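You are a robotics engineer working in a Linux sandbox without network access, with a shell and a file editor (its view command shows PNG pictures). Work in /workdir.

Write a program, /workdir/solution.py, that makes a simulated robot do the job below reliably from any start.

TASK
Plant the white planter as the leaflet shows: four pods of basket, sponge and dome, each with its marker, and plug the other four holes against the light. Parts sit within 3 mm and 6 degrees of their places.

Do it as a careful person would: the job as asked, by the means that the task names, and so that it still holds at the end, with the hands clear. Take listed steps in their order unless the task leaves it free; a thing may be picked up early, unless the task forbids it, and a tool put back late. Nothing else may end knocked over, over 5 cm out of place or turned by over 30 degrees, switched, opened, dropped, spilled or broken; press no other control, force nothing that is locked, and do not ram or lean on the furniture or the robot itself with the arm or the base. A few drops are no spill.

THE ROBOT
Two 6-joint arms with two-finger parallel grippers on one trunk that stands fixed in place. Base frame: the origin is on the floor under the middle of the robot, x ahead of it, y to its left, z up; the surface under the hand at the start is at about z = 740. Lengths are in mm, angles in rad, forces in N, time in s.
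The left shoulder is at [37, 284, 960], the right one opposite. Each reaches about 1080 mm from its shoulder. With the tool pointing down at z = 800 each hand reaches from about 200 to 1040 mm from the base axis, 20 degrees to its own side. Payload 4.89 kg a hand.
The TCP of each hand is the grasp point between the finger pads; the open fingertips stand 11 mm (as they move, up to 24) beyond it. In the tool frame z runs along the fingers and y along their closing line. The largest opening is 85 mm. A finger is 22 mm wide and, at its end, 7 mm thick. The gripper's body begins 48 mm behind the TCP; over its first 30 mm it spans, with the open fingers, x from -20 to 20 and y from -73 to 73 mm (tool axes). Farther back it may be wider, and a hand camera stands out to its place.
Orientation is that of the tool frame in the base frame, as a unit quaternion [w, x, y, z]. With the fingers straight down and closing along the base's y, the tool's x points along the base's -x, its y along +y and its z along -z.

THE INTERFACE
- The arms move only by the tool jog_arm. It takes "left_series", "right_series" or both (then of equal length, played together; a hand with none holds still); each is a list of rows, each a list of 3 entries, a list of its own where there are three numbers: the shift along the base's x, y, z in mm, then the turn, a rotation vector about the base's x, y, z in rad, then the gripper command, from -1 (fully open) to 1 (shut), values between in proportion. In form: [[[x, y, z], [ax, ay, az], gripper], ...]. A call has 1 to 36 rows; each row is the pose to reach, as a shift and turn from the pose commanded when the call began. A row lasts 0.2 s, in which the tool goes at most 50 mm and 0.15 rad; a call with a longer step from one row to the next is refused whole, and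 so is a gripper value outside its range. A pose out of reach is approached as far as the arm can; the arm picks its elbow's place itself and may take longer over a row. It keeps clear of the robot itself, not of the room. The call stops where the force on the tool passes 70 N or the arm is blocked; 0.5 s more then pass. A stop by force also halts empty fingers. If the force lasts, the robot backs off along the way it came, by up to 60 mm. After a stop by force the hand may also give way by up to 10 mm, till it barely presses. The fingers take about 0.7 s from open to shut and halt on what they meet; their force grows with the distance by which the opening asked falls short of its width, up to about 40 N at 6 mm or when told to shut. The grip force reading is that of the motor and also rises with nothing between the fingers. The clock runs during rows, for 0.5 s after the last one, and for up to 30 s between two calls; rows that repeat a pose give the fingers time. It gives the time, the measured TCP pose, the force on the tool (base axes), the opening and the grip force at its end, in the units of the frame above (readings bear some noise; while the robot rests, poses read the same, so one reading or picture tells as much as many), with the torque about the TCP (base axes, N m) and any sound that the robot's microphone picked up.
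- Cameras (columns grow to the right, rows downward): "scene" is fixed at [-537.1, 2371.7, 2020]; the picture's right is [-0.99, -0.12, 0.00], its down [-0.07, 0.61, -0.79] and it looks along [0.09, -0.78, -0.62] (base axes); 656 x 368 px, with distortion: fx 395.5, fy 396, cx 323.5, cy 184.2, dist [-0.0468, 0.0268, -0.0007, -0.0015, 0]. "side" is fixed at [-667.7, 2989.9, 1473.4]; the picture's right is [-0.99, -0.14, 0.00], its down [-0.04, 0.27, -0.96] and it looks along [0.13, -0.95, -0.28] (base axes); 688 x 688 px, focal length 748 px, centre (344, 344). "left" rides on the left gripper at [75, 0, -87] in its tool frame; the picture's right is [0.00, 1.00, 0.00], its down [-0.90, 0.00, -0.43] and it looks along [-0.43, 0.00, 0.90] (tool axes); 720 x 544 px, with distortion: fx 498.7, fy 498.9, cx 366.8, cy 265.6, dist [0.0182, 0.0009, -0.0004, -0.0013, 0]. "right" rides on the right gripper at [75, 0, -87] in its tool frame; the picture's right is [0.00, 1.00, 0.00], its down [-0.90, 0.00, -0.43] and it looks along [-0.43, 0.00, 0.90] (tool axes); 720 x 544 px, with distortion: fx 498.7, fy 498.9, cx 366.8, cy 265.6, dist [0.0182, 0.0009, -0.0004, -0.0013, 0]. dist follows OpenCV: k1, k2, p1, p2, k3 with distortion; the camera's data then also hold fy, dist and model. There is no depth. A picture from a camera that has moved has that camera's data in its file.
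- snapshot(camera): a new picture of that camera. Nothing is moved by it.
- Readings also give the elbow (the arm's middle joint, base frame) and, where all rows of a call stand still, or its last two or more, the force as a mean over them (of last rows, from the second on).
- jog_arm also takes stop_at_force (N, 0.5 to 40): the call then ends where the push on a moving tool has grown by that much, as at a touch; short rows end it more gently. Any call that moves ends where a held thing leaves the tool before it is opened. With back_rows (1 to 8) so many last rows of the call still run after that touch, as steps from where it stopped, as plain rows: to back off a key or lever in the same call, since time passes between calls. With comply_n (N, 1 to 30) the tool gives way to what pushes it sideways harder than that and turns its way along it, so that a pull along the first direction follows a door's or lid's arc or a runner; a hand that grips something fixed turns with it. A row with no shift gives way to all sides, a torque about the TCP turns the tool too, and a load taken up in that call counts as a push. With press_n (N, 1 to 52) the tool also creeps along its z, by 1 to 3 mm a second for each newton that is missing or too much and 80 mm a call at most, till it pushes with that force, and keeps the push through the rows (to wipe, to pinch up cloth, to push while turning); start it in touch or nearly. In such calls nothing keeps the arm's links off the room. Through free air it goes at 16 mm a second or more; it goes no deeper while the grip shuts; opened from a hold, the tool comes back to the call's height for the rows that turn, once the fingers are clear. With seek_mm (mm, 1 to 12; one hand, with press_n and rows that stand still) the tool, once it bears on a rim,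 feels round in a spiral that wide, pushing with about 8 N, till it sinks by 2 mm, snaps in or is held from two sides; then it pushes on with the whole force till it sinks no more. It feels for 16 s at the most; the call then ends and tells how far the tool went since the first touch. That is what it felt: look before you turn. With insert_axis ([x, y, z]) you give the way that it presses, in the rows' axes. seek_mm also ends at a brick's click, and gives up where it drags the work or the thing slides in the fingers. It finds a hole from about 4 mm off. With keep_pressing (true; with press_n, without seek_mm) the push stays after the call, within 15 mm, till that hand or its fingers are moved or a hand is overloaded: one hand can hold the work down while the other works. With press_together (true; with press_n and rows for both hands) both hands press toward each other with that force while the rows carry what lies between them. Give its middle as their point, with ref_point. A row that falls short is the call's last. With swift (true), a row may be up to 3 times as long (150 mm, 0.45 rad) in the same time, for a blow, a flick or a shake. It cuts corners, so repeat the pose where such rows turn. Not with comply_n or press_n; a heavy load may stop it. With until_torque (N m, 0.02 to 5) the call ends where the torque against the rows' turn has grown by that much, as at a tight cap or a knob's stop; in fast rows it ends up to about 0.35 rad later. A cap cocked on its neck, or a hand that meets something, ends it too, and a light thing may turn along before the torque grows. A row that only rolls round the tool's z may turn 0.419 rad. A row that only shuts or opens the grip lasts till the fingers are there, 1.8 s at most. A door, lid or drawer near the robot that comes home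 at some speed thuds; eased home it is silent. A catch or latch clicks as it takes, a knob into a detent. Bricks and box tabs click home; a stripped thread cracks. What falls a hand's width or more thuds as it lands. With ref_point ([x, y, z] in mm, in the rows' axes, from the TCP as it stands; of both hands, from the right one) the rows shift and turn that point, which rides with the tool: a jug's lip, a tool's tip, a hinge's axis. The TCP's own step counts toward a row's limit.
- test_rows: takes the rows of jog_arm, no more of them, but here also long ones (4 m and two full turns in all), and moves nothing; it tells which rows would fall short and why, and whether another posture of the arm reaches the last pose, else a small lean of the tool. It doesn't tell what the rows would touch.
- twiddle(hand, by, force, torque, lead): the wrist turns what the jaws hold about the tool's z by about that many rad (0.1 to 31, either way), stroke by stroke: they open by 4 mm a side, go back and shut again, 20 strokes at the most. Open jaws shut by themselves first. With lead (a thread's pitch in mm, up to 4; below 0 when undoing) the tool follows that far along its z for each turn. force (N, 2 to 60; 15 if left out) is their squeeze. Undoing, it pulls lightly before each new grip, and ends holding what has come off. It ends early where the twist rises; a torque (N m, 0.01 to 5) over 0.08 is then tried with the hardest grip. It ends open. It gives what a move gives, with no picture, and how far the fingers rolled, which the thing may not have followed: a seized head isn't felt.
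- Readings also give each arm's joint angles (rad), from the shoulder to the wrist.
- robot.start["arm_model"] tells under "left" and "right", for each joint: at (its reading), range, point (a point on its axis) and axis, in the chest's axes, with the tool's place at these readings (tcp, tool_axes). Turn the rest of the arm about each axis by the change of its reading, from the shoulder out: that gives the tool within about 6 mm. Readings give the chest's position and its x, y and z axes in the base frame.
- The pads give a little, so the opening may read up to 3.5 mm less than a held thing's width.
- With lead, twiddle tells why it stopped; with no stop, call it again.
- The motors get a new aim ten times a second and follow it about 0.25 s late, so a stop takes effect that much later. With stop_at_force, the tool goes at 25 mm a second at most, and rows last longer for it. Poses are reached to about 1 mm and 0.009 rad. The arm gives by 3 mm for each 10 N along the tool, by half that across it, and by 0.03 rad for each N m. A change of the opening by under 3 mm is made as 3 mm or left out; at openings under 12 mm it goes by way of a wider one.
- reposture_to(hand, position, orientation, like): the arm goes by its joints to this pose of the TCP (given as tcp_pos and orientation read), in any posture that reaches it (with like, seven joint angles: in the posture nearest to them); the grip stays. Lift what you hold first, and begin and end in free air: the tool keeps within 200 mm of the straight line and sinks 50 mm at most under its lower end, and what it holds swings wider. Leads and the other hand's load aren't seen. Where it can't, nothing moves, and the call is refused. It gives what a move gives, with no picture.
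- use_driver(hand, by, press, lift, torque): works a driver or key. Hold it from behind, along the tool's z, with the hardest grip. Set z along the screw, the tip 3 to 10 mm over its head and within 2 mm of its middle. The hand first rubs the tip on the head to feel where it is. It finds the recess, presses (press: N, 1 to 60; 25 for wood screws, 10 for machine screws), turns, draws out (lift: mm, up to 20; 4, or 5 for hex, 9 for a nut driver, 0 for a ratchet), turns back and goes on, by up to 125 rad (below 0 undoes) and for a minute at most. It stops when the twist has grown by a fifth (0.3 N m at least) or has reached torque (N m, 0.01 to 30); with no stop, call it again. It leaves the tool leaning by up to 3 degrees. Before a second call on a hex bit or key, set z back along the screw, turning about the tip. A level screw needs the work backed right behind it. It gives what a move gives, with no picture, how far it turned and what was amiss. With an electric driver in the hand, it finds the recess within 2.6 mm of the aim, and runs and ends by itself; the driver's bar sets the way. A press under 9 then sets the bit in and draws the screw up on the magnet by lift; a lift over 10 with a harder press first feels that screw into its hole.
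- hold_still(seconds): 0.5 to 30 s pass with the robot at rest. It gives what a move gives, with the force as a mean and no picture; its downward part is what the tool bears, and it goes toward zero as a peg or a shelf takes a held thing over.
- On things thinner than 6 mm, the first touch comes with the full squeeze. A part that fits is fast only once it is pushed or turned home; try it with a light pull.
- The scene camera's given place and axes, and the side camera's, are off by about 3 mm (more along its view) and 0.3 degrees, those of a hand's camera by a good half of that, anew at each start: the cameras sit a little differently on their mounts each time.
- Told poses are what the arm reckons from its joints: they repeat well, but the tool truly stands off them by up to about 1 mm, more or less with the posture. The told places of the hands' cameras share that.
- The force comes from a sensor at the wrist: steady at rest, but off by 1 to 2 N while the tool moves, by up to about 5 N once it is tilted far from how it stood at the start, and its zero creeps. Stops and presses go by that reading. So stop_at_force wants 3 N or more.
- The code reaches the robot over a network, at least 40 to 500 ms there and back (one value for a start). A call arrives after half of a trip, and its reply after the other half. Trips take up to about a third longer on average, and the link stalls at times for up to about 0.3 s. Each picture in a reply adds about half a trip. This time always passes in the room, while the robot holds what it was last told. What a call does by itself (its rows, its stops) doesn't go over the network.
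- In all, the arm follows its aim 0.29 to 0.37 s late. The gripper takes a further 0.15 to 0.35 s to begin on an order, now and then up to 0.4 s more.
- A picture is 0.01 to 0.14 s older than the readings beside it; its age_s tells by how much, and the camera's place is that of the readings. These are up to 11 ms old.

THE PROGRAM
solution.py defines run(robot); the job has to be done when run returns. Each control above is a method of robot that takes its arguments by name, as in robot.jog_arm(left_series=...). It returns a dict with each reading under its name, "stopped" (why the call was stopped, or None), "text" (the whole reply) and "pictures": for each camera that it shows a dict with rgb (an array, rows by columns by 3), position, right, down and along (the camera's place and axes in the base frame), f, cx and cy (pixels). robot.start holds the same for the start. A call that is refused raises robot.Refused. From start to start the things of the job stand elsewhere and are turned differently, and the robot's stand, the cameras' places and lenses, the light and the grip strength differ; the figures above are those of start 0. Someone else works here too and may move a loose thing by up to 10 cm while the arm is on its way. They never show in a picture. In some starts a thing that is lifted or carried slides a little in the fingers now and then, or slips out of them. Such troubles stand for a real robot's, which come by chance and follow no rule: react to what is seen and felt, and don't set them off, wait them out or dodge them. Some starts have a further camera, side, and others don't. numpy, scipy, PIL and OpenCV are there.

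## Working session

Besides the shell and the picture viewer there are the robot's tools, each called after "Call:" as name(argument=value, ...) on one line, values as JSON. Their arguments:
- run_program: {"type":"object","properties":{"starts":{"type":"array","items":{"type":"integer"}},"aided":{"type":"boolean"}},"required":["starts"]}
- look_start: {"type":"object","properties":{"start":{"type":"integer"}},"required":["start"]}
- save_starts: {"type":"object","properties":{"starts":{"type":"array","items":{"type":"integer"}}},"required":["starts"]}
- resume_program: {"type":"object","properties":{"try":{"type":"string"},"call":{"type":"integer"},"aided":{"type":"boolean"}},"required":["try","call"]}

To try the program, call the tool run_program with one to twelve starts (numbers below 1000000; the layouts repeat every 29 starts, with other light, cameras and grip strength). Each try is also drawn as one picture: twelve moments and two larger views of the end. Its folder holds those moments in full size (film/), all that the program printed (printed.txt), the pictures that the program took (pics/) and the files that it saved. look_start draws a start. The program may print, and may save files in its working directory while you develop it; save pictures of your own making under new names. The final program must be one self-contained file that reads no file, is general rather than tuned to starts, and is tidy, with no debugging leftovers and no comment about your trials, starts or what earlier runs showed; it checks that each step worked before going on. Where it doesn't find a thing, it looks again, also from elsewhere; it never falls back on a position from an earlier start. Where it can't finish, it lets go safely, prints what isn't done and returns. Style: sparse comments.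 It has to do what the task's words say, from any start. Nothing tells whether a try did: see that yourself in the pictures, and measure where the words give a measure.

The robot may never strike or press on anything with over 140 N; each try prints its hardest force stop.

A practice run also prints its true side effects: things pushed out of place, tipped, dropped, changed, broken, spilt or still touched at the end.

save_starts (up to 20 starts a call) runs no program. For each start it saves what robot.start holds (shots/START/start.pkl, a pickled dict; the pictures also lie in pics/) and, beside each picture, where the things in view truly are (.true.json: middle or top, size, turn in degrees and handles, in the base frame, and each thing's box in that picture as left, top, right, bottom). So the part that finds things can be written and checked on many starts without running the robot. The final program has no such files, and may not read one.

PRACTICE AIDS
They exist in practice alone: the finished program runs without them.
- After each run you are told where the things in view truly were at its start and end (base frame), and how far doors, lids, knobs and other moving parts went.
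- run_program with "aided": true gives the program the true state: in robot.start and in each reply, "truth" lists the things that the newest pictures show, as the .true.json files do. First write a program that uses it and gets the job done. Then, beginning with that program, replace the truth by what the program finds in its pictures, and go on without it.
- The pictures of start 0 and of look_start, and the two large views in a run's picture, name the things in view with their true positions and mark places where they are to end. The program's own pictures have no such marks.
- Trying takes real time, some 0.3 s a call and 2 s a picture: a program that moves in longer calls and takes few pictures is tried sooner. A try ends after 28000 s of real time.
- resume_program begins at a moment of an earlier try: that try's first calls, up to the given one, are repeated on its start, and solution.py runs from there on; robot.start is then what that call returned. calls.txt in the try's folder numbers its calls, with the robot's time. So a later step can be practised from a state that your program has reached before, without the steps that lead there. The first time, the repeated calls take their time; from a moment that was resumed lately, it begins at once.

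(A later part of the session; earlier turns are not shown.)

```bash
cd /workdir; cat src/g_plan.py
```

```text
# ---------------------------------------------------------------- ways, viewpoints and grasps

JOINT_RADII = [66, 66, 72, 60, 78]
MAX_TOOL_TILT = 63.0


def hand_spheres(opening):
    """The gripper and its camera as spheres (x, y, z, radius) in the tool's frame."""
    inner, tip, link = opening / 2, finger_reach(opening), min(73, opening / 2 + 45)
    widths = (-11, -5.5, 0, 5.5, 11)
    half = [(x, y, tip - back, 0) for x in widths for y in (inner, inner + 7) for back in (0, 7, 16, 26, 36)]
    half += [(x, inner + 14.5, tip - back, 0) for x in widths for back in (7, 18, 30)]
    half += [(0, inner + 13, tip - 44, 15), (0, inner + 20, tip - 58, 19), (0, link - 19, -58, 24), (0, 22, -68, 24)]
    middle = [(0, 0, -104, 44), (0, 0, -140, 44), (0, 0, -180, 50), (52, 0, -97, 34), (76, 0, -95, 34)]
    return np.vstack([half, np.multiply(half, [1, -1, 1, 1]), middle])


def clearance(room, arm, poses, opening, parts, held=None):
    """For each pose, the least distance of the arm, and of what it holds, from everything else."""
    hand = hand_spheres(opening)
    if held is not None:
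        hand = np.vstack([hand, np.pad(held.points()[::2], ((0, 0), (0, 1)))])
    points = np.array([np.vstack([p + hand[:, :3] @ R.T, arm.posture(p, R).joints]) for p, R in poses])
    off = points - arm.rest * [1, -1, 1]
    other_arm = corner_distance(np.hypot(off[..., 0], off[..., 1]) - 95, -25 - off[..., 2])
    return (np.minimum(room.distance(points, parts), other_arm) - np.r_[hand[:, 3], JOINT_RADII]).min(axis=1)


def route(room, arm, p, R):
    """Poses that lead there, straight or over the top of things; None if there is no such way."""
    parts, start, goal = room.parts(), (arm.p, arm.R), (p, R)
    step = 45 if arm.held is None else 32

    def gaps(poses):
        return clearance(room, arm, poses, arm.opening, parts, arm.held)

    def fine(a, b, need):
        poses = arm.way(*a, *b, step=18)
        return all(arm.reaches(*pose) for pose in poses[1:]) and (gaps(poses) >= need(np.array([q for q, _ in poses]))).all()

    first, last = gaps([start, goal])
    if fine(start, goal, lambda q: np.minimum(24, np.minimum(first + 0.2 * np.linalg.norm(q - arm.p, axis=1),
                                                             last + 0.2 * np.linalg.norm(q - p, axis=1)) - 2)):
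        return arm.way(*start, *goal, step)
    for back, height in itertools.product((0, 70, 150), (830, 870, 910, 950, 1000, 1060, 1130)):
        up, over = (((q - back * unit((q - arm.base) * [1, 1, 0])) * [1, 1, 0] + max(q[2], height) * Z, axes)
                    for q, axes in (start, goal))
        if (min(gaps([up, over])) >= 22 and fine(start, up, lambda q: min(first, 10) - 3)
                and fine(over, goal, lambda q: min(last, 10) - 3) and fine(up, over, lambda q: 20)):
            legs = [arm.way(*a, *b, size) for a, b, size in ((start, up, 30), (up, over, step), (over, goal, 28))
                    if norm(a[0] - b[0]) + 100 * norm(a[1] - b[1]) > 0.5]
            return [pose for leg in legs for pose in leg + leg[-1:]][:-1]
    return None


def sight_gap(room, eye, target, parts):
    """How far the line of sight through the target, down to the table, keeps from what would hide or back it."""
    level = DECK if target[2] > DECK - 30 and room.level(target) == DECK else TABLE
    end = eye + (target - eye) * (eye[2] - level) / max(eye[2] - target[2], 1)
    line = np.linspace(eye, end, 40)
    gap = np.minimum(room.leaflet_distance(line), parts_distance(line, parts, 70)).min()
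    if level == TABLE:
        edge = min((end - room.table.min(axis=0))[:2].min(), (room.table.max(axis=0) - end)[:2].min())
        gap = min(gap, room.planter_distance(line).min(), edge)
    return gap


def viewpoints(room, arm, target, tilt, distance, azimuth=None, earlier=(), parts=None):
    """Tool poses for a look at the target, the best first: as near the wishes as may be, unlike earlier views."""
    now, options = arm.posture(arm.p, arm.R).twist, []
    for turned, lean, scale in itertools.product(range(0, 360, 20), (1, 0.7, 0.4, 0), (1, 1.3, 1.7)):
        toward = leaning(turned, tilt * lean)
        p, R = arm.viewpoint(target, toward, distance * scale, turned - 180, above=7)
        if arm.reaches(p, R):
            twist = arm.posture(p, R).twist
            cost = 3 * (1 - lean) + 2.5 * (scale - 1) + abs(twist - now) / 200 + (twist / 130) ** 2
            cost += sum(max(0, 1.3 * tilt - angle(toward, view.at - target)) / (0.3 * tilt) for view in earlier)
            if azimuth is not None:
                cost += angle(heading(turned), heading(azimuth)) / 15
            if parts is not None:
                cost += np.clip(28 - sight_gap(room, target + toward * distance * scale, target, parts), 0, 45) / 9
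            options.append((cost, p, R))
    for _, p, R in sorted(options, key=lambda option: option[0]):
        if clearance(room, arm, [(p, R)], arm.opening, room.parts())[0] > 26:
            yield p, R


# piece: the one that is gripped; height: where on the axis; depth: how far the fingertips should reach past that;
# ask: the opening to close to; flat: whether it is taken by its faces; fits: whether it can be set in its place so.
# The thin dome cracks in a firm grip, so the fingers are set a little under its width and pushed down over it.
Grip = namedtuple("Grip", "piece height width depth ask flat fits")
GRIPS = {"basket": [Grip(1, 22.75, 41.5, 9, 36, False, True), Grip(1, 22.8, 41.5, 0.5, 36, False, True),
                    Grip(0, -14, 23, 8, 19, False, False)],
         "sponge": [Grip(0, 14, 23.5, 9, 20, False, True), Grip(0, -10, 19, 8, 15.5, False, False)],
         "dome": [Grip(2, 1.5, 32.4, 7, None, False, True), Grip(1, -9, 38.5, 7, 40.5, False, False)],
         "plug": [Grip(2, 6, 3, 4.9, 0, True, True), Grip(1, -2.5, 39.5, 6, 35, False, False),
                  Grip(0, -7.5, 27, 2.8, 23, False, False)],
         "marker": [Grip(3, 34, 3, 9, 0, True, True), Grip(2, 8, 5, 4, 0, False, True)]}
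MAX_DROP = {"basket": 17, "sponge": 30, "dome": 2, "plug": 2, "marker": 16}
Plan = namedtuple("Plan", "cost grip p R opening site")
Placing = namedtuple("Placing", "cost site p R")


def family(kind):
    return kind.name.split()[-1]


@functools.cache
def grasps(name):
    """The tool poses, in the part's frame, at which the pads meet nothing but the gripped piece."""
    pieces, found = pieces_of(KINDS[name], -99), []
    for grip in GRIPS[family(KINDS[name])]:
        rest = np.vstack([np.zeros((0, 3))] + [piece for i, piece in enumerate(pieces) if i != grip.piece])
        tip = finger_reach(grip.width)
        for azimuth, lean in itertools.product((0, 180) if grip.flat else range(0, 360, 15), range(-180, 180, 10)):
            R = tool_axes(-leaning(azimuth, lean), heading(azimuth + 90))
            for aside, share in itertools.product((0, -5, 5, -8, 8), (1, 0.7, 0.45)):
                p = grip.height * Z - R @ [aside, 0, tip - share * grip.depth]
                x, y, z = ((rest - p) @ R).T
                if not ((abs(y) > grip.width / 2 - 0.5) & (abs(x) < 13) & (z < tip + 2) | (z < -44)).any():
                    cost = 2 * (1 - share) + (aside / 7) ** 2 + (not grip.fits) + 2 * (grip.width == 5)
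                    cost += 14 * (grip.depth < 1)
                    found.append((cost, grip, lean, p, R))
    return found


def in_hand(part, p, R):
    """The part in the frame of a tool at this pose."""
    return Part(part.kind, (part.p - p) @ R, R.T @ part.R)


def release_opening(grip):
    return max(grip.width + 9, 16)


def plan_placing(room, arm, held, grip, sites, parts):
    """The best tool pose for letting the held part go in one of the sites, or None."""
    kind, options = held.kind, []
    hand = hand_spheres(release_opening(grip))
    lowest = ((hand[:, :3] - held.p) @ held.axis - hand[:, 3]).min()
    least = max(0, RIM + 1 - (kind.seat + lowest))
    drops = np.arange(least, MAX_DROP[family(kind)] + 0.1, 5 if kind.hue and not grip.flat else 99)
    if angle(held.axis, -Z) > MAX_TOOL_TILT:
        return None
    for site, yaw, drop in itertools.product(sites, (0, 180) if grip.flat else range(0, 360, 15), drops):
        seated = room.seated(kind, site)
        R = turn(Z, yaw) @ seated.R @ held.R.T
        p = seated.p + drop * Z - R @ held.p
        if arm.reaches(p, R) and arm.reaches(p + 70 * Z, R):
            cost = drop / (8 if kind.hue else 25) + (arm.posture(p, R).twist / 110) ** 2
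            cost += 3 * (bool(kind.hue) and grip.flat and yaw == 180) + (R[:, 2] @ unit(arm.base - p) + 0.5) * 0.6
            options.append(Placing(cost, site, p, R))
    for option in sorted(options, key=lambda option: option.cost):
        p, R = option.p, option.R
        gaps = clearance(room, arm, [(p, R), (p + 30 * Z, R), (p - 45 * R[:, 2], R)], release_opening(grip), parts)
        if gaps[0] > 0.5 and min(gaps[1:]) > 9:
            return option
    return None


def plan_grasp(room, arm, part, sites, tries):
    """The best way to take the part so that it can be set in a site or, failing that, laid down better."""
    parts, placings, best, options = room.parts(but=part), {}, None, []
    whim = np.random.default_rng(tries).normal(size=3) * min(tries, 3) / 2
    if not part.kind.plate and part.tilt > 1:
        part = part.moved(part.p, pointing(part.axis, Z))
    for cost, grip, lean, p, R in grasps(part.kind.name):
        p, R = part.p + part.R @ p, part.R @ R
        tilt = np.degrees(np.arccos(np.clip(-R[2, 2], -1, 1)))
        if tilt < (23 if grip.ask is None else MAX_TOOL_TILT - 8):
            direct = grip.fits and abs(lean) < MAX_TOOL_TILT
            cost += (tilt / (20 if grip.ask is None else 45)) ** 2 + 3 * R[2, 1] ** 2
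            cost += (lean / 45) ** 2 if direct else 9 + abs(lean) / 30 + 4 * (part.kind is PLUG and abs(lean) > 130)
            options.append((cost + 0.25 * (1 + R[0, 0]) + whim @ (R[:, 0] + R[:, 2]), grip, lean, p, R, direct))
    for cost, grip, lean, p, R, direct in sorted(options, key=lambda option: option[0]):
        if best and cost > best.cost - 0.2:
            break
        back = p - 40 * R[:, 2]
        if not (arm.reaches(p, R) and arm.reaches(back, R) and arm.reaches(p + 55 * Z, R)):
            continue
        cost += 0.3 * (arm.posture(p, R).twist / 110) ** 2
        site = None
        if direct:
            held = in_hand(part, p, R)
            key = (grip.height, lean, round(held.p[0]), round(held.p[2]), grip.flat and held.R[0, 0] > 0)
            if key not in placings:
                placings[key] = plan_placing(room, arm, held, grip, sites, parts)
            cost, site = (cost + placings[key].cost, placings[key].site) if placings[key] else (cost + 9, None)
        openings = [(0, max(grip.width + 15, 24)), (0.8, max(grip.width + 9, 14))]
        for extra, opening in [(0, grip.width)] if grip.ask is None else openings:
            if best and cost + extra > best.cost:
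                break
            lower = finger_reach(grip.width) - finger_reach(opening)
            gaps = clearance(room, arm, [(p + (lower - d) * R[:, 2], R) for d in (0, 8, 20, 40)], opening, parts)
            total = cost + extra + max(0, 5 - gaps.min()) ** 2 / 5
            if gaps.min() > 0.2 and gaps[-1] > 5 and (best is None or total < best.cost):
                touch = 1.5 * (grip.depth <= 4 and gaps[0] < 2)
                best = Plan(total, grip, p - touch * Z, R, opening, site)
    return best


def inspection_poses(room, arm, then, R):
    """Tool places, the best first, at which the camera sees the held part against bare wood."""
    parts, options = room.parts(), []
    for dx, dy, z in itertools.product(range(-160, 161, 40), range(-160, 161, 40), (TABLE + 105, TABLE + 165)):
        p = np.array([arm.p[0] + dx, arm.p[1] + dy, z - (R @ arm.held.p)[2]])
        part = arm.carried(p, R)
        if arm.reaches(p, R) and room.level(part.p) < DECK:
            gap = sight_gap(room, p + R @ CAMERA_AT, part.p, parts)
            options.append(((norm(p - arm.p) + norm(then - p)) / 150 + max(0, 55 - gap) / 14, p))
    for _, p in sorted(options, key=lambda option: option[0]):
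        if clearance(room, arm, [(p, R)], arm.opening, parts, arm.held)[0] > 24:
            yield p, R


def resting_poses(room, arm, attempt):
    """Tool poses, the best first, for laying the held part in the open, upright or so that it is easier to take."""
    parts, kind = room.parts(), arm.held.kind
    near, wall, _ = room.table.min(axis=0)
    spots = grid(np.arange(near + 70, room.planter[0] + 130, 25), arm.sign * np.arange(0, 520, 25), 0)
    spots = spots[spots[:, 1] > wall + 190]
    spots[:, 2] = room.level(spots)
    space = np.minimum(parts_distance(spots + 15 * Z, parts, 110), room.leaflet_distance(spots + 60 * Z) / 1.5)
    space = np.minimum(space, room.planter_distance(spots + 60 * Z) / 1.5)
    spot_costs = np.where((room.level(spots, 32) == room.level(spots, -32)) & (space > 40) & (spots[:, 2] <= BOARD),
                          np.linalg.norm(spots - arm.p, axis=1) / 300 + (110 - np.minimum(space, 110)) / 30, np.inf)
    options = []
    for pitch, yaw in itertools.product(np.arange(-60, 61, 4), range(-120, 121, 30)):
        R = turn(Z, yaw) @ turn(Y, pitch) @ upright_tool()
        part = arm.carried(np.zeros(3), R)
        if part.tilt < 3 and not kind.hue:
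            cost = 0
        else:
            cost = 3 + {DOME.name: part.tilt / 20, PLUG.name: part.tilt / 7}.get(kind.name, abs(part.tilt - 82) / 8)
            cost += angle(part.axis * [1, 1, 0], heading(arm.sign * (95, 50, -70)[attempt % 3])) / 35
        hand = hand_spheres(arm.opening)
        lowest = min(part.points()[:, 2].min() - 0.8, (hand[:, :3] @ R[2] - hand[:, 3]).min() - 2.5)
        if part.points()[:, 2].min() - lowest < 12:
            cost += (part.points()[:, 2].min() - lowest) / 5 + (yaw / 150) ** 2
            options += [(cost + spot_costs[i], spots[i] - [part.p[0], part.p[1], lowest], R)
                        for i in np.argsort(spot_costs)[:40]]
    for cost, p, R in sorted(options, key=lambda option: option[0]):
        if np.isfinite(cost) and arm.reaches(p, R) and arm.reaches(p + 50 * Z, R):
            poses = [(p + shift, R) for shift in (0, 20 * Z, -25 * R[:, 2], -45 * R[:, 2])]
            gaps = clearance(room, arm, poses, arm.opening + 14, parts)
            if gaps[0] > 1 and min(gaps[1:]) > 12:
                yield p, R
```

```bash
cd /workdir; cat src/h_job.py; cat src/z_dev.py
```

```text
# ---------------------------------------------------------------- the job

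class Job:
    def __init__(self, robot):
        self.left, self.right = Arm(robot, "left"), Arm(robot, "right")
        self.arm, self.room, self.colours = self.left, None, {}
        self.attempts, self.misses, self.barred, self.unconfirmed = [], [], [], set()
        self.spot, self.planter_in_doubt = None, False

    # -------- moving and looking

    def use(self, arm):
        if arm is not self.arm:
            self.park()
        self.arm = arm

    def use_nearer(self, spot, bias=0):
        """Takes the arm on the spot's side of the planter, the one at work being favoured by the bias."""
        self.use(self.left if spot[1] + bias * self.arm.sign > self.room.planter[1] else self.right)

    def park(self):
        if norm(self.arm.p - self.arm.rest) > 20:
            self.go([(self.arm.rest, upright_tool())])

    def go(self, poses):
        """Moves to the first of these poses that there is a free way to; backs away from what stops it."""
        arm = self.arm
        for p, R in itertools.islice((pose for pose in poses if not self.shunned(*pose)), 12):
            way = route(self.room, arm, p, R)
            if way:
                trail = [(arm.p, arm.R), *way]
                stopped = arm.play(way, settle=2)
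                self.check()
                if stopped:
                    self.barred.append((p, R))
                    reached = np.argmin([norm(q - arm.p) + 100 * norm(axes - arm.R) for q, axes in trail])
                    arm.play(arm.way(arm.p, arm.R, *trail[reached]) + trail[:reached][::-1])
                self.check(stopped)
                return p, R
        arm.slide(np.clip(arm.rest[2] - arm.p[2], 0, 60) * Z, 15, stop_at_force=6)
        raise Setback("there is no free way for the arm")

    def shunned(self, p, R):
        return any(norm(q - p) + 100 * norm(axes - R) < 25 for q, axes in self.barred)

    def check(self, stopped=None):
        arm = self.arm
        if arm.held is not None and not arm.grips():
            kind, self.spot, arm.held = arm.held.kind, arm.carried(arm.at, arm.axes).p, None
            raise Setback(f"the {kind.name} slipped out of the fingers")
        if stopped:
            raise Setback(f"the arm stopped: {stopped}")

    def view(self, target, tilt, distance, **wishes):
        arm = self.arm
        if clearance(self.room, arm, [(arm.p, arm.R)], 85, self.room.parts())[0] > 5:
            arm.asked = 85.0
        self.go(viewpoints(self.room, arm, np.array(target, float), tilt, distance, **wishes))
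        arm.set_opening(85.0)
        return arm.look()

    def views(self, count, target, tilt, distance, parts):
        """Looks at the target from so many sides."""
        views = []
        for _ in range(count):
            views.append(self.view(target, tilt, distance, earlier=views, parts=parts))
        return views

    # -------- finding things

    def overview(self, arm, y):
        """Two looks from high above, for which nothing about the table need be known."""
        views = []
        for x, tilt, distance in ((490, 5, 600), (780, 22, 640)):
            pose = arm.viewpoint(np.array([x, y, TABLE]), leaning(180, tilt), distance, above=8)
            arm.play(arm.way(arm.p, arm.R, *pose))
            views.append(arm.look())
        arm.play(arm.way(arm.p, arm.R, arm.rest, upright_tool()))
        return views

    def survey(self, shift):
        views = self.overview(self.right, shift - 280) + self.overview(self.left, 230 - shift)
        pose = find_planter(views)
        if pose is None:
            raise Setback("the planter was not found")
        self.room = Room(views, pose)
        for arm in (self.right, self.left):
            self.use(arm)
            self.calibrate()
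            for view in views:
                view.mount(view.arm.mount_error)
            self.scan([view for view in views if view.arm is arm])

    def calibrate(self):
        """Fixes the planter's pose, and how the camera sits on the hand, from three sides."""
        room = self.room
        views = [self.view(room.deck_middle(), tilt, distance, azimuth=180 + side * self.arm.sign)
                 for side, tilt, distance in ((80, 18, 300), (0, 5, 280), (-80, 18, 300))]
        pose = max((fit_planter(views, room.planter + [0, 0, flip]) for flip in (0, 180)), key=lambda fit: fit[1])[0]
        room.planter, count = fit_planter(views, pose, (4, 2.5, 2, 2), calibrate=True)
        if count < 200:
            raise Setback("the planter's holes were not found")
        self.colours = read_rings(views, room.planter)

    def scan(self, views):
        """Finds the board and the loose parts on the side of the arm at work."""
        room, side = self.room, self.arm.sign
        x, y, _ = room.boards[side][1]
        views = views + [self.view((x, y - 20 * side, TABLE + 20), tilt, 470, azimuth=180 + turned * side)
                         for turned, tilt in ((70, 24), (0, 22), (-70, 16))]
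        room.find_board(views, side)
        room.find_parts(views, (BASKET, SPONGE) if side > 0 else (DOME, PLUG, *MARKERS), side=side)
        room.align_marker_rack()

    def find_planter_again(self):
        room = self.room
        views = [self.view(room.deck_middle(), 15, 440, azimuth=azimuth) for azimuth in (140, 220)]
        pose = find_planter(views)
        if pose is not None:
            pose[2] += 180 * round((room.planter[2] - pose[2]) / 180)
            room.planter = pose
            room.refit_planter(views, (8, 4, 2.5, 2), doubt=20)

    def look_around(self, spot, distance=340):
        """Looks for missing parts around the spot; on the deck they may have dropped right into their places."""
        room = self.room
        spot = np.array([spot[0], spot[1], room.level(np.array(spot))])
        views = self.views(3, spot, 26, distance, ())
        room.find_parts(views, room.missing())
        if room.planter_distance(spot + (DECK - spot[2]) * Z) < 40:
            room.refit_planter(views, (4, 2.5, 2), doubt=1)
            room.find_parts(views, room.missing(), high=True)
            for kind in room.missing():
                if kind in ROUND:
                    room.find_by_rims(views, kind, spot)
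            for kind in (SPONGE, DOME):
                for site in self.open_sites(kind):
                    if kind in room.missing() and room.in_place(views, kind, site):
                        room.set.add((kind.name, site))

    def search(self, kind, start, reach):
        """Looks over the deck and the table, from the start outward, till such a part turns up."""
        room = self.room
        (near, right, _), (far, left, _) = room.table.min(axis=0), room.table.max(axis=0)
        spots = grid(np.arange(near + 90, min(far, 1000), 190), np.arange(right + 130, min(left, 700), 190), TABLE)
        spots = [spot for spot in spots if room.leaflet_distance(spot + 20 * Z) > 20 and room.level(spot, 50) < DECK]
        spots += list(placed(grid([-80, 80], [0], DECK), room.planter))
        spots += list(placed(np.vstack([grid([-90, 90], [-125, 125], TABLE), grid([-205, 205], [0], TABLE)]),
                             room.planter))
        lacking = room.lacking(kind)
        for spot in sorted([start, *spots], key=lambda spot: norm((spot - start)[:2]) - 60 * (spot[2] == DECK)):
            if not 0 < lacking <= room.lacking(kind):
                break
            if norm((spot - start)[:2]) < reach:
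                with contextlib.suppress(Setback):
                    self.use_nearer(spot, 120)
                    self.look_around(spot, 300)

    def examine(self, part):
        """The part's pose from close by; one that isn't upright is looked at till two fits agree."""
        room, views, images = self.room, [], []
        others, found = room.parts(but=part), part
        for tilt in (45, 45, 8, 50):
            views.append(self.view(part.p, tilt, 200, earlier=views, parts=others))
            images.append(room.evidence(views[-1], part.kind, others, room.on_deck(part)))
            if len(views) > 1:
                before, found = found, room.fit_closely(views, images, part)
                agreed = norm(found.p - before.p) < 4 and angle(found.axis, before.axis) < 12
                if agreed and found.misfit < 0.25 and (found.tilt < 1 or len(views) > 2):
                    break
        room.loose.remove(part)
        if found.misfit > 0.45:
            room.decoys.append(part)
            raise Setback(f"the {part.kind.name} is no longer where it was")
        room.loose.append(found)
        return found

    # -------- taking a part

    def take(self, part, plan):
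        arm, room, grip, R = self.arm, self.room, plan.grip, plan.R
        wedged = grip.ask is None
        if part.kind is DOME:
            arm.set_gap(plan.opening)
        else:
            arm.set_opening(plan.opening)
        self.go([(plan.p - 40 * R[:, 2], R)])
        seen = part if room.on_deck(part) else room.follow(arm.look(), part)
        p = plan.p + seen.p - part.p
        self.check(arm.home_in(p - 20 * R[:, 2], R, 8))
        if arm.home_in(p, R, 2 if wedged else 3.5, stop_at_force=8 if wedged else 5):
            if norm(arm.at - p) > 6:
                raise Setback(f"the fingers met something on the way to the {part.kind.name}")
            arm.slide(0.4 * Z, 1)
        if not wedged:
            arm.set_opening(grip.ask)
            if part.kind is DOME:
                arm.nip()
        if not arm.grips() or abs(arm.opening - grip.width) > 7:
            raise Setback(f"the {part.kind.name} was not gripped")
        room.loose.remove(part)
        arm.held = in_hand(seen, arm.at, arm.axes)
        arm.held.p[1] = -grip.height * arm.held.axis[1]
        self.check(arm.play([(arm.p + rise * Z, arm.R) for rise in np.cumsum([1, 2, 3, 4, 5, 6, 8, 10, 10, 6])]))

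    def measure_held(self, view, grip):
        """Where the part now sits between the fingers; if it slides, it slides downward."""
        room, (at, axes) = self.room, view.tool
        part = self.arm.carried(at, axes)
        image = room.evidence(view, part.kind, room.parts())
        if part.kind.hue:
            image = np.maximum(image, ramp(np.hypot(view.paler, view.green), 0.18, 0.36))
        patch, swing = [Patch(view, image, part, 160)], axes[:, 1] / 25
        moves = np.array([[*Z, 0, 0, 0], [*np.cross(axes[:, 1], Z), 0, 0, 0], [*axes[:, 1], 0, 0, 0],
                          [*np.cross(swing, -grip.height * part.axis), *swing]])
        found = fit_outline(patch, part, moves, (2.5, 2, 2, 1.2, 0.8, 0.6),
                            stiffness=np.array([0.05, 20, 3, 2 if part.kind.hue else 10]))
        slid = norm(found.p - part.p) > 2.5 or angle(found.axis, part.axis) > 2
        return in_hand(found if slid and misfit(patch, found) < misfit(patch, part) - 0.02 else part, at, axes)

    # -------- putting it down

    def let_go(self, opening):
        arm = self.arm
        arm.held = None
        arm.set_opening(opening)
        arm.slide(-45 * arm.R[:, 2], 12)

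    def lower(self, kind, p, R, entry):
        """Lowers the held part into its hole, feeling for it if need be; tells whether it went in."""
        arm = self.arm
        blocked = arm.home_in(p + (entry + 2) * Z, R, 5, settle=2, stop_at_force=6)
        self.check()
        if blocked:
            return False
        arm.home_in(p - 1.5 * bool(kind.plate) * Z, R, np.clip(entry / 10, 1.5, 4), stop_at_force=4)
        self.check()
        if arm.at[2] - p[2] < (2.5 if kind is PLUG else 0.4 * entry):
            return True
        if not kind.plate:
            return False
        felt = arm.play([(arm.p, arm.R)], settle=2, press_n=8, seek_mm=4, insert_axis=[0, 0, -1])
        self.check()
        return "sank" in (felt or "") and arm.at[2] - p[2] < 12

    def insert(self, grip, sites):
        """Sets the held part in one of the sites; False if that can't be done with this grip."""
        arm, room, kind = self.arm, self.room, self.arm.held.kind
        for _ in range(3):
            placing = plan_placing(room, arm, arm.held, grip, sites, room.parts())
            if placing:
                self.go(inspection_poses(room, arm, placing.p, placing.R))
                arm.held = self.measure_held(arm.look(), grip)
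                placing = plan_placing(room, arm, arm.held, grip, sites, room.parts())
            if not placing:
                return False
            _, site, p, R = placing
            entry = RIM + kind.half - arm.carried(p, R).p[2]
            self.go([(p + (entry + 20) * Z, R)])

            before = room.seated(kind, site).p
            self.planter_in_doubt = True
            if room.refit_planter([arm.look()], (4, 2.5, 2), doubt=1) < 20:
                raise Setback("the planter is no longer where it was")
            p = p + room.seated(kind, site).p - before
            if self.lower(kind, p, R, entry):
                self.planter_in_doubt = False
                if kind.plate and not grip.flat:
                    room.loose.append(room.seated(kind, site))
                else:
                    room.set.add((kind.name, site))
                self.let_go(release_opening(grip))
                return True
            self.check(arm.slide((p[2] + entry + 20 - arm.p[2]) * Z, 8))
        self.misses.append((kind.name, site))
        self.spot = before
        raise Setback(f"the {kind.name} did not go into its hole")

    def lay_down(self):
        """Puts the held part on a free spot, from where it can be taken afresh."""
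        arm, room = self.arm, self.room
        p, R = self.go((p + 25 * Z, R) for p, R in resting_poses(room, arm, len(self.attempts)))
        arm.home_in(p - 26 * Z, R, 3, stop_at_force=4)
        room.loose.append(arm.carried(arm.at, arm.axes))
        self.let_go(arm.opening + 14)

    def free_hand(self):
        arm = self.arm
        if arm.held is not None and arm.grips():
            self.lay_down()
        elif clearance(self.room, arm, [(arm.p, arm.R)], arm.opening, self.room.parts())[0] < 15:
            self.let_go(min(max(arm.asked, arm.opening + 10), 85))
        arm.held = None

    def recover(self, kind):
        """Empties the hand and looks at what may have changed."""
        self.free_hand()
        if self.planter_in_doubt:
            self.planter_in_doubt = False
            self.find_planter_again()
        if self.spot is not None:
            self.search(kind, self.spot, 230)

    # -------- the steps

    def tries_on(self, part):
        return sum(kind is part.kind and norm(spot - part.p) < 25 for kind, spot in self.attempts)

    def bring(self, kind):
        room, sites = self.room, self.open_sites(kind)
        part = min(room.loose_of(kind),
                   key=lambda part: 3 * self.tries_on(part) - 8 * room.on_deck(part) + part.tilt / 60 + part.p[0] / 1000)
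        tries, self.spot = self.tries_on(part), part.p
        self.attempts.append((kind, part.p))
        self.use_nearer(part.p if tries < 2 or tries % 2 or abs(part.p[1]) > 280 else 2 * room.deck_middle() - part.p)
        part = self.examine(part)
        site = room.site_of(part, sites)
        if site is None:
            fewest = min(self.misses.count((kind.name, site)) for site in sites)
            sites = [site for site in sites if self.misses.count((kind.name, site)) <= fewest + tries // 2]
            plan = plan_grasp(room, self.arm, part, sites, tries)
            if plan is None:
                raise Setback(f"there is no way to take the {kind.name}")
            self.take(part, plan)
            if plan.site is None or not self.insert(plan.grip, sites):
                self.lay_down()
        else:
            room.loose.remove(part)
            room.set.add((kind.name, site))
        self.spot = None

    def fill(self, kind):
        room, troubled, searches = self.room, False, 0
        for _ in range(2 * len(self.open_sites(kind)) + 10):
            try:
                if troubled:
                    troubled = False
                    self.recover(kind)
                if not self.open_sites(kind):
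                    break
                if room.loose_of(kind):
                    self.bring(kind)
                elif searches < 2:
                    self.search(kind, room.deck_middle() if self.spot is None else self.spot, np.inf)
                    searches += kind in room.missing()
            except Setback as setback:
                print("Trying again:", setback)
                troubled = True
        with contextlib.suppress(Setback):
            self.free_hand()

    def inspect(self, kinds):
        """Checks the parts that are set; those found out of place count as loose again. Tells whether there are any."""
        room, amiss = self.room, False
        views = [self.view(room.deck_middle(), 38, 340, azimuth=azimuth) for azimuth in (135, 225)]
        room.refit_planter(views, (4, 2.5, 2), doubt=1)
        for name, site in sorted(room.set):
            kind, seat = KINDS[name], room.seated(KINDS[name], site).p * [1, 1, 0] + DECK * Z
            if kind not in kinds or room.in_place(views, kind, site):
                continue
            others = [part for part in room.parts() if norm((part.p - seat)[:2]) > 5]
            if room.in_place(self.views(2, seat, 20 if kind is SPONGE else 42, 200, others), kind, site):
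                continue
            room.set.remove((name, site))
            known = len(room.loose_of(kind))
            try:
                self.look_around(seat, 240)
            finally:
                if len(room.loose_of(kind)) == known:
                    room.set.add((name, site))
                    self.unconfirmed.add((name, site))
            amiss |= (name, site) not in room.set
        return amiss

    def sites(self, kind):
        """The places for this kind of part."""
        if kind.hue:
            return [self.colours[kind.name]]
        return [site for site in range(8) if (site in self.colours.values()) != (kind is PLUG)]

    def open_sites(self, kind):
        """Those of them that are still empty, and ready for it."""
        under = {SPONGE.name: BASKET, DOME.name: SPONGE}.get(kind.name)
        return [site for site in self.sites(kind)
                if (kind.name, site) not in self.room.set and (not under or (under.name, site) in self.room.set)]

    def step(self, kinds, checked):
        """Sets these kinds of part, then looks the checked kinds over and mends what is amiss."""
        for kind in kinds:
            self.fill(kind)
        for _ in range(3):
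            try:
                if not self.inspect(checked):
                    return
            except Setback as setback:
                print("Looking again:", setback)
            for kind in checked:
                self.fill(kind)

    def plant(self):
        for shift in (0, 110, 200):
            try:
                self.survey(shift)
                break
            except Setback as setback:
                print("Looking again:", setback)
                self.colours = {}
                self.park_blindly()
        if not self.colours:
            print("Not done: nothing is planted, as the planter was not made out")
            return
        for kind in (BASKET, SPONGE, DOME, PLUG):
            self.step([kind], [kind])
        self.step(MARKERS, [DOME, PLUG, *MARKERS])
        self.finish()

    def park_blindly(self):
        arm = self.arm
        arm.slide(max(arm.rest[2] - arm.p[2], 0) * Z, 30)
        arm.play(arm.way(arm.p, arm.R, arm.rest, upright_tool()))

    def finish(self):
        try:
            self.park()
        except Setback:
            self.park_blindly()
        for kind in KINDS.values():
            for site in self.sites(kind):
                if (kind.name, site) not in self.room.set:
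                    print(f"Not done: the {kind.name} at hole {site + 1}")
                elif (kind.name, site) in self.unconfirmed:
                    print(f"Set but not confirmed: the {kind.name} at hole {site + 1}")


def run(robot):
    Job(robot).plant()
# ======== DEV HOOKS (not in the final program)
import pickle as _pk, time as _tm, traceback as _tb, sys as _sys
_LOG=[]; _T0=_tm.time(); _STATE={'n':0,'truth':None,'t':0,'job':None}; _STATES={}; _OUT=[]
def _plain(q): return q and (q.kind.name,q.p.copy(),q.R.copy(),q.cut)
def _state():
    j=_STATE['job']; r=j and j.room
    if not r: return None
    fr=_sys._getframe(2); names=[]
    while fr: names.append(fr.f_code.co_name); fr=fr.f_back
    return dict(planter=r.planter.copy(),table=r.table,leaflet=r.leaflet,boards={k:v[1].copy() for k,v in r.boards.items()},set=set(r.set),loose=[_plain(q) for q in r.loose],colours=dict(j.colours),stack=names,
        arms={a.name:(a.mount_error.copy(),a.wood,_plain(a.held),a.asked) for a in(j.left,j.right)})
class _Rec:
    def __init__(s,r): s.r=r; s.start=r.start; s.Refused=r.Refused; _LOG.append(('start',None,s.slim(r.start)))
    def slim(s,o):
        o=dict(o); o['pictures']={k:{a:b for a,b in v.items() if a!='rgb'} for k,v in (o.get('pictures') or {}).items()}; return o
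    def __getattr__(s,n):
        f=getattr(s.r,n)
        def g(**k):
            o=f(**k); _STATE['n']+=1; _STATE['t']=o.get('time',_STATE['t']); _LOG.append((n,k,s.slim(o)))
            if n=='snapshot': _STATES[_STATE['n']]=_state()
            if o.get('truth'): _STATE['truth']=o['truth']
            if o.get('stopped'): _p('   stopped:',o['stopped'][:70])
            if 'heard' in o['text']: _p('   heard:',o['text'].partition('heard:')[2].partition('\n')[0])
            return o
        return g
def _p(*a): _OUT.append('[%d %.0f] '%(_STATE['n'],_STATE['t'])+' '.join(map(str,a)))
_print=print
def print(*a): _p('>>',*a); (str(a[0]).startswith('Trying') and len(_OUT) and sum('>> Trying' in l for l in _OUT)>8) or _print(_STATE['n'],*[str(x)[:110] for x in a])
def _d(q): return '%s %s t%.0f az%.0f m%.2f%s'%(q.kind.name[:6],q.p.round(1).tolist(),q.tilt,np.degrees(np.arctan2(q.axis[1],q.axis[0])),q.misfit,' sunk' if q.cut>-99 else '')
def _true(q):
    T=_STATE['truth']
    if not T: return None
    T=T['things'] if isinstance(T,dict) else T
    c=[t for t in T if q.kind.name.split()[0] in t['name'] and 'board' not in t['name'] and norm(q.p-t['centre'])<45]
    return min(c,key=lambda t:norm(q.p-t['centre'])) if c else None
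def _tr(q):
    t=_true(q); return ' | true d%s t%d y%d'%((q.p-t['centre']).round(1).tolist(),t['tilt'],t['yaw']) if t else ''
def _wrap(o,n,after):
    f=getattr(o,n,None) if not isinstance(o,dict) else o.get(n)
    if f is None: return
    def g(*a,**k):
        t=_tm.time(); r=f(*a,**k)
        try: after(r,_tm.time()-t,*a,**k)
        except Exception: _p(_tb.format_exc())
        return r
    if isinstance(o,dict): o[n]=g
    else: setattr(o,n,g)
_G=globals()
_wrap(Job,'__init__',lambda r,t,j,*a:_STATE.update(job=j))
_wrap(Job,'examine',lambda r,t,*a,**k:_p('examine',_d(r),_tr(r)))
def _loose(j): return ' '.join('%s(%d,%d t%d m%.2f)'%(q.kind.name[:4],q.p[0],q.p[1],q.tilt,q.misfit) for q in j.room.loose[::-1])
_wrap(Job,'scan',lambda r,t,j,*a:_p('scan',j.arm.name,j.room.boards[j.arm.sign][1].round(),_loose(j)))
_wrap(Job,'look_around',lambda r,t,j,spot,*a,**k:_p('look_around',j.arm.name,np.round(spot),'%.0fs'%t,_loose(j)))
_wrap(Job,'calibrate',lambda r,t,j:_p('calibrate',j.room.planter.round(1),j.arm.mount_error[:3].round(1),j.colours.values()))
_wrap(_G,'plan_grasp',lambda r,t,room,arm,part,*a:_p('plan',r and 'c%.1f w%s open%d tool tilt %.0f lean %.0f twist %.0f site %s'%(r.cost,r.grip.width,r.opening,angle(r.R[:,2],-Z),angle(r.R[:,2],-part.axis),arm.posture(r.p,r.R).twist,r.site),'%.1fs'%t))
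_wrap(Job,'take',lambda r,t,j,part,plan:_p('took ask%.1f w%.1f f%.1f'%(j.arm.asked,j.arm.opening,j.arm.squeeze),j.arm.held.p.round(1)))
def _inh(arm,view):
    q=arm.carried(*view.tool); t=_true(q)
    return '| true-prior(tool) %s t%d/%.0f'%(((t['centre']-q.p)@view.tool[1]).round(1).tolist(),t['tilt'],q.tilt) if t else ''
_wrap(Job,'measure_held',lambda r,t,j,view,*a:_p('held',(r.p-j.arm.held.p).round(1),'rot%.1f'%(angle(r.axis,j.arm.held.axis)),_inh(j.arm,view)))
_wrap(_G,'fit_planter',lambda r,t,views,pose,*a,**k:k.get('doubt') and _p('deck',(r[0]-pose).round(2),r[1]))
_wrap(Room,'in_place',lambda r,t,room,views,kind,site:_p('in_place',kind.name,site,r,getattr(room,'_dbg',''),_tr(room.seated(kind,site))))
_wrap(Room,'fit_rims',lambda r,t,room,rims,g,patches=(),others=():patches or _p('  rims',_d(r),getattr(r,'dbg',''),'%.0fs'%t,_tr(r)))
_wrap(Job,'search',lambda r,t,j,kind,start,reach:_p('searched',kind.name,np.round(start),reach,'lacking',j.room.lacking(kind)))
class _Abort(BaseException): pass
_LIMIT={'calls':1700,'streak':7}
def _watch():
    tail=[l for l in _OUT if '>> Trying' in l or '] release' in l and 'sunk' not in l and _seat(l)][-_LIMIT['streak']:]
    if _STATE['n']>_LIMIT['calls'] or len(tail)==_LIMIT['streak'] and all('>> Trying' in l for l in tail): raise _Abort
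def _seat(l): return float(l.split(']')[1].split(',')[-1])>800
_wrap(Job,'look_around',lambda *a,**k:_watch())
_wrap(_G,'plan_grasp',lambda *a,**k:_watch())
_f=Job.let_go
def _lg(j,opening):
    arm=j.arm
    if arm.held is not None: _p('release',_d(arm.carried(arm.at,arm.axes)),'F',arm.force.round(1).tolist(),'w%.1f'%arm.opening)
    _f(j,opening)
Job.let_go=_lg
_run=run
def run(robot):
    try: _run(_Rec(robot))
    except _Abort: _print('ABORT')
    except Exception: _print(_tb.format_exc()[-700:]); _p(_tb.format_exc())
    finally:
        _p('end real %.0fs cpu %.0fs'%(_tm.time()-_T0,_tm.process_time()))
        if type(robot).__name__!='Replay':
            _pk.dump(_LOG,open('log.pkl','wb')); _pk.dump(_STATES,open('states.pkl','wb')); open('dev.txt','w').write('\n'.join(_OUT)+'\n')
```

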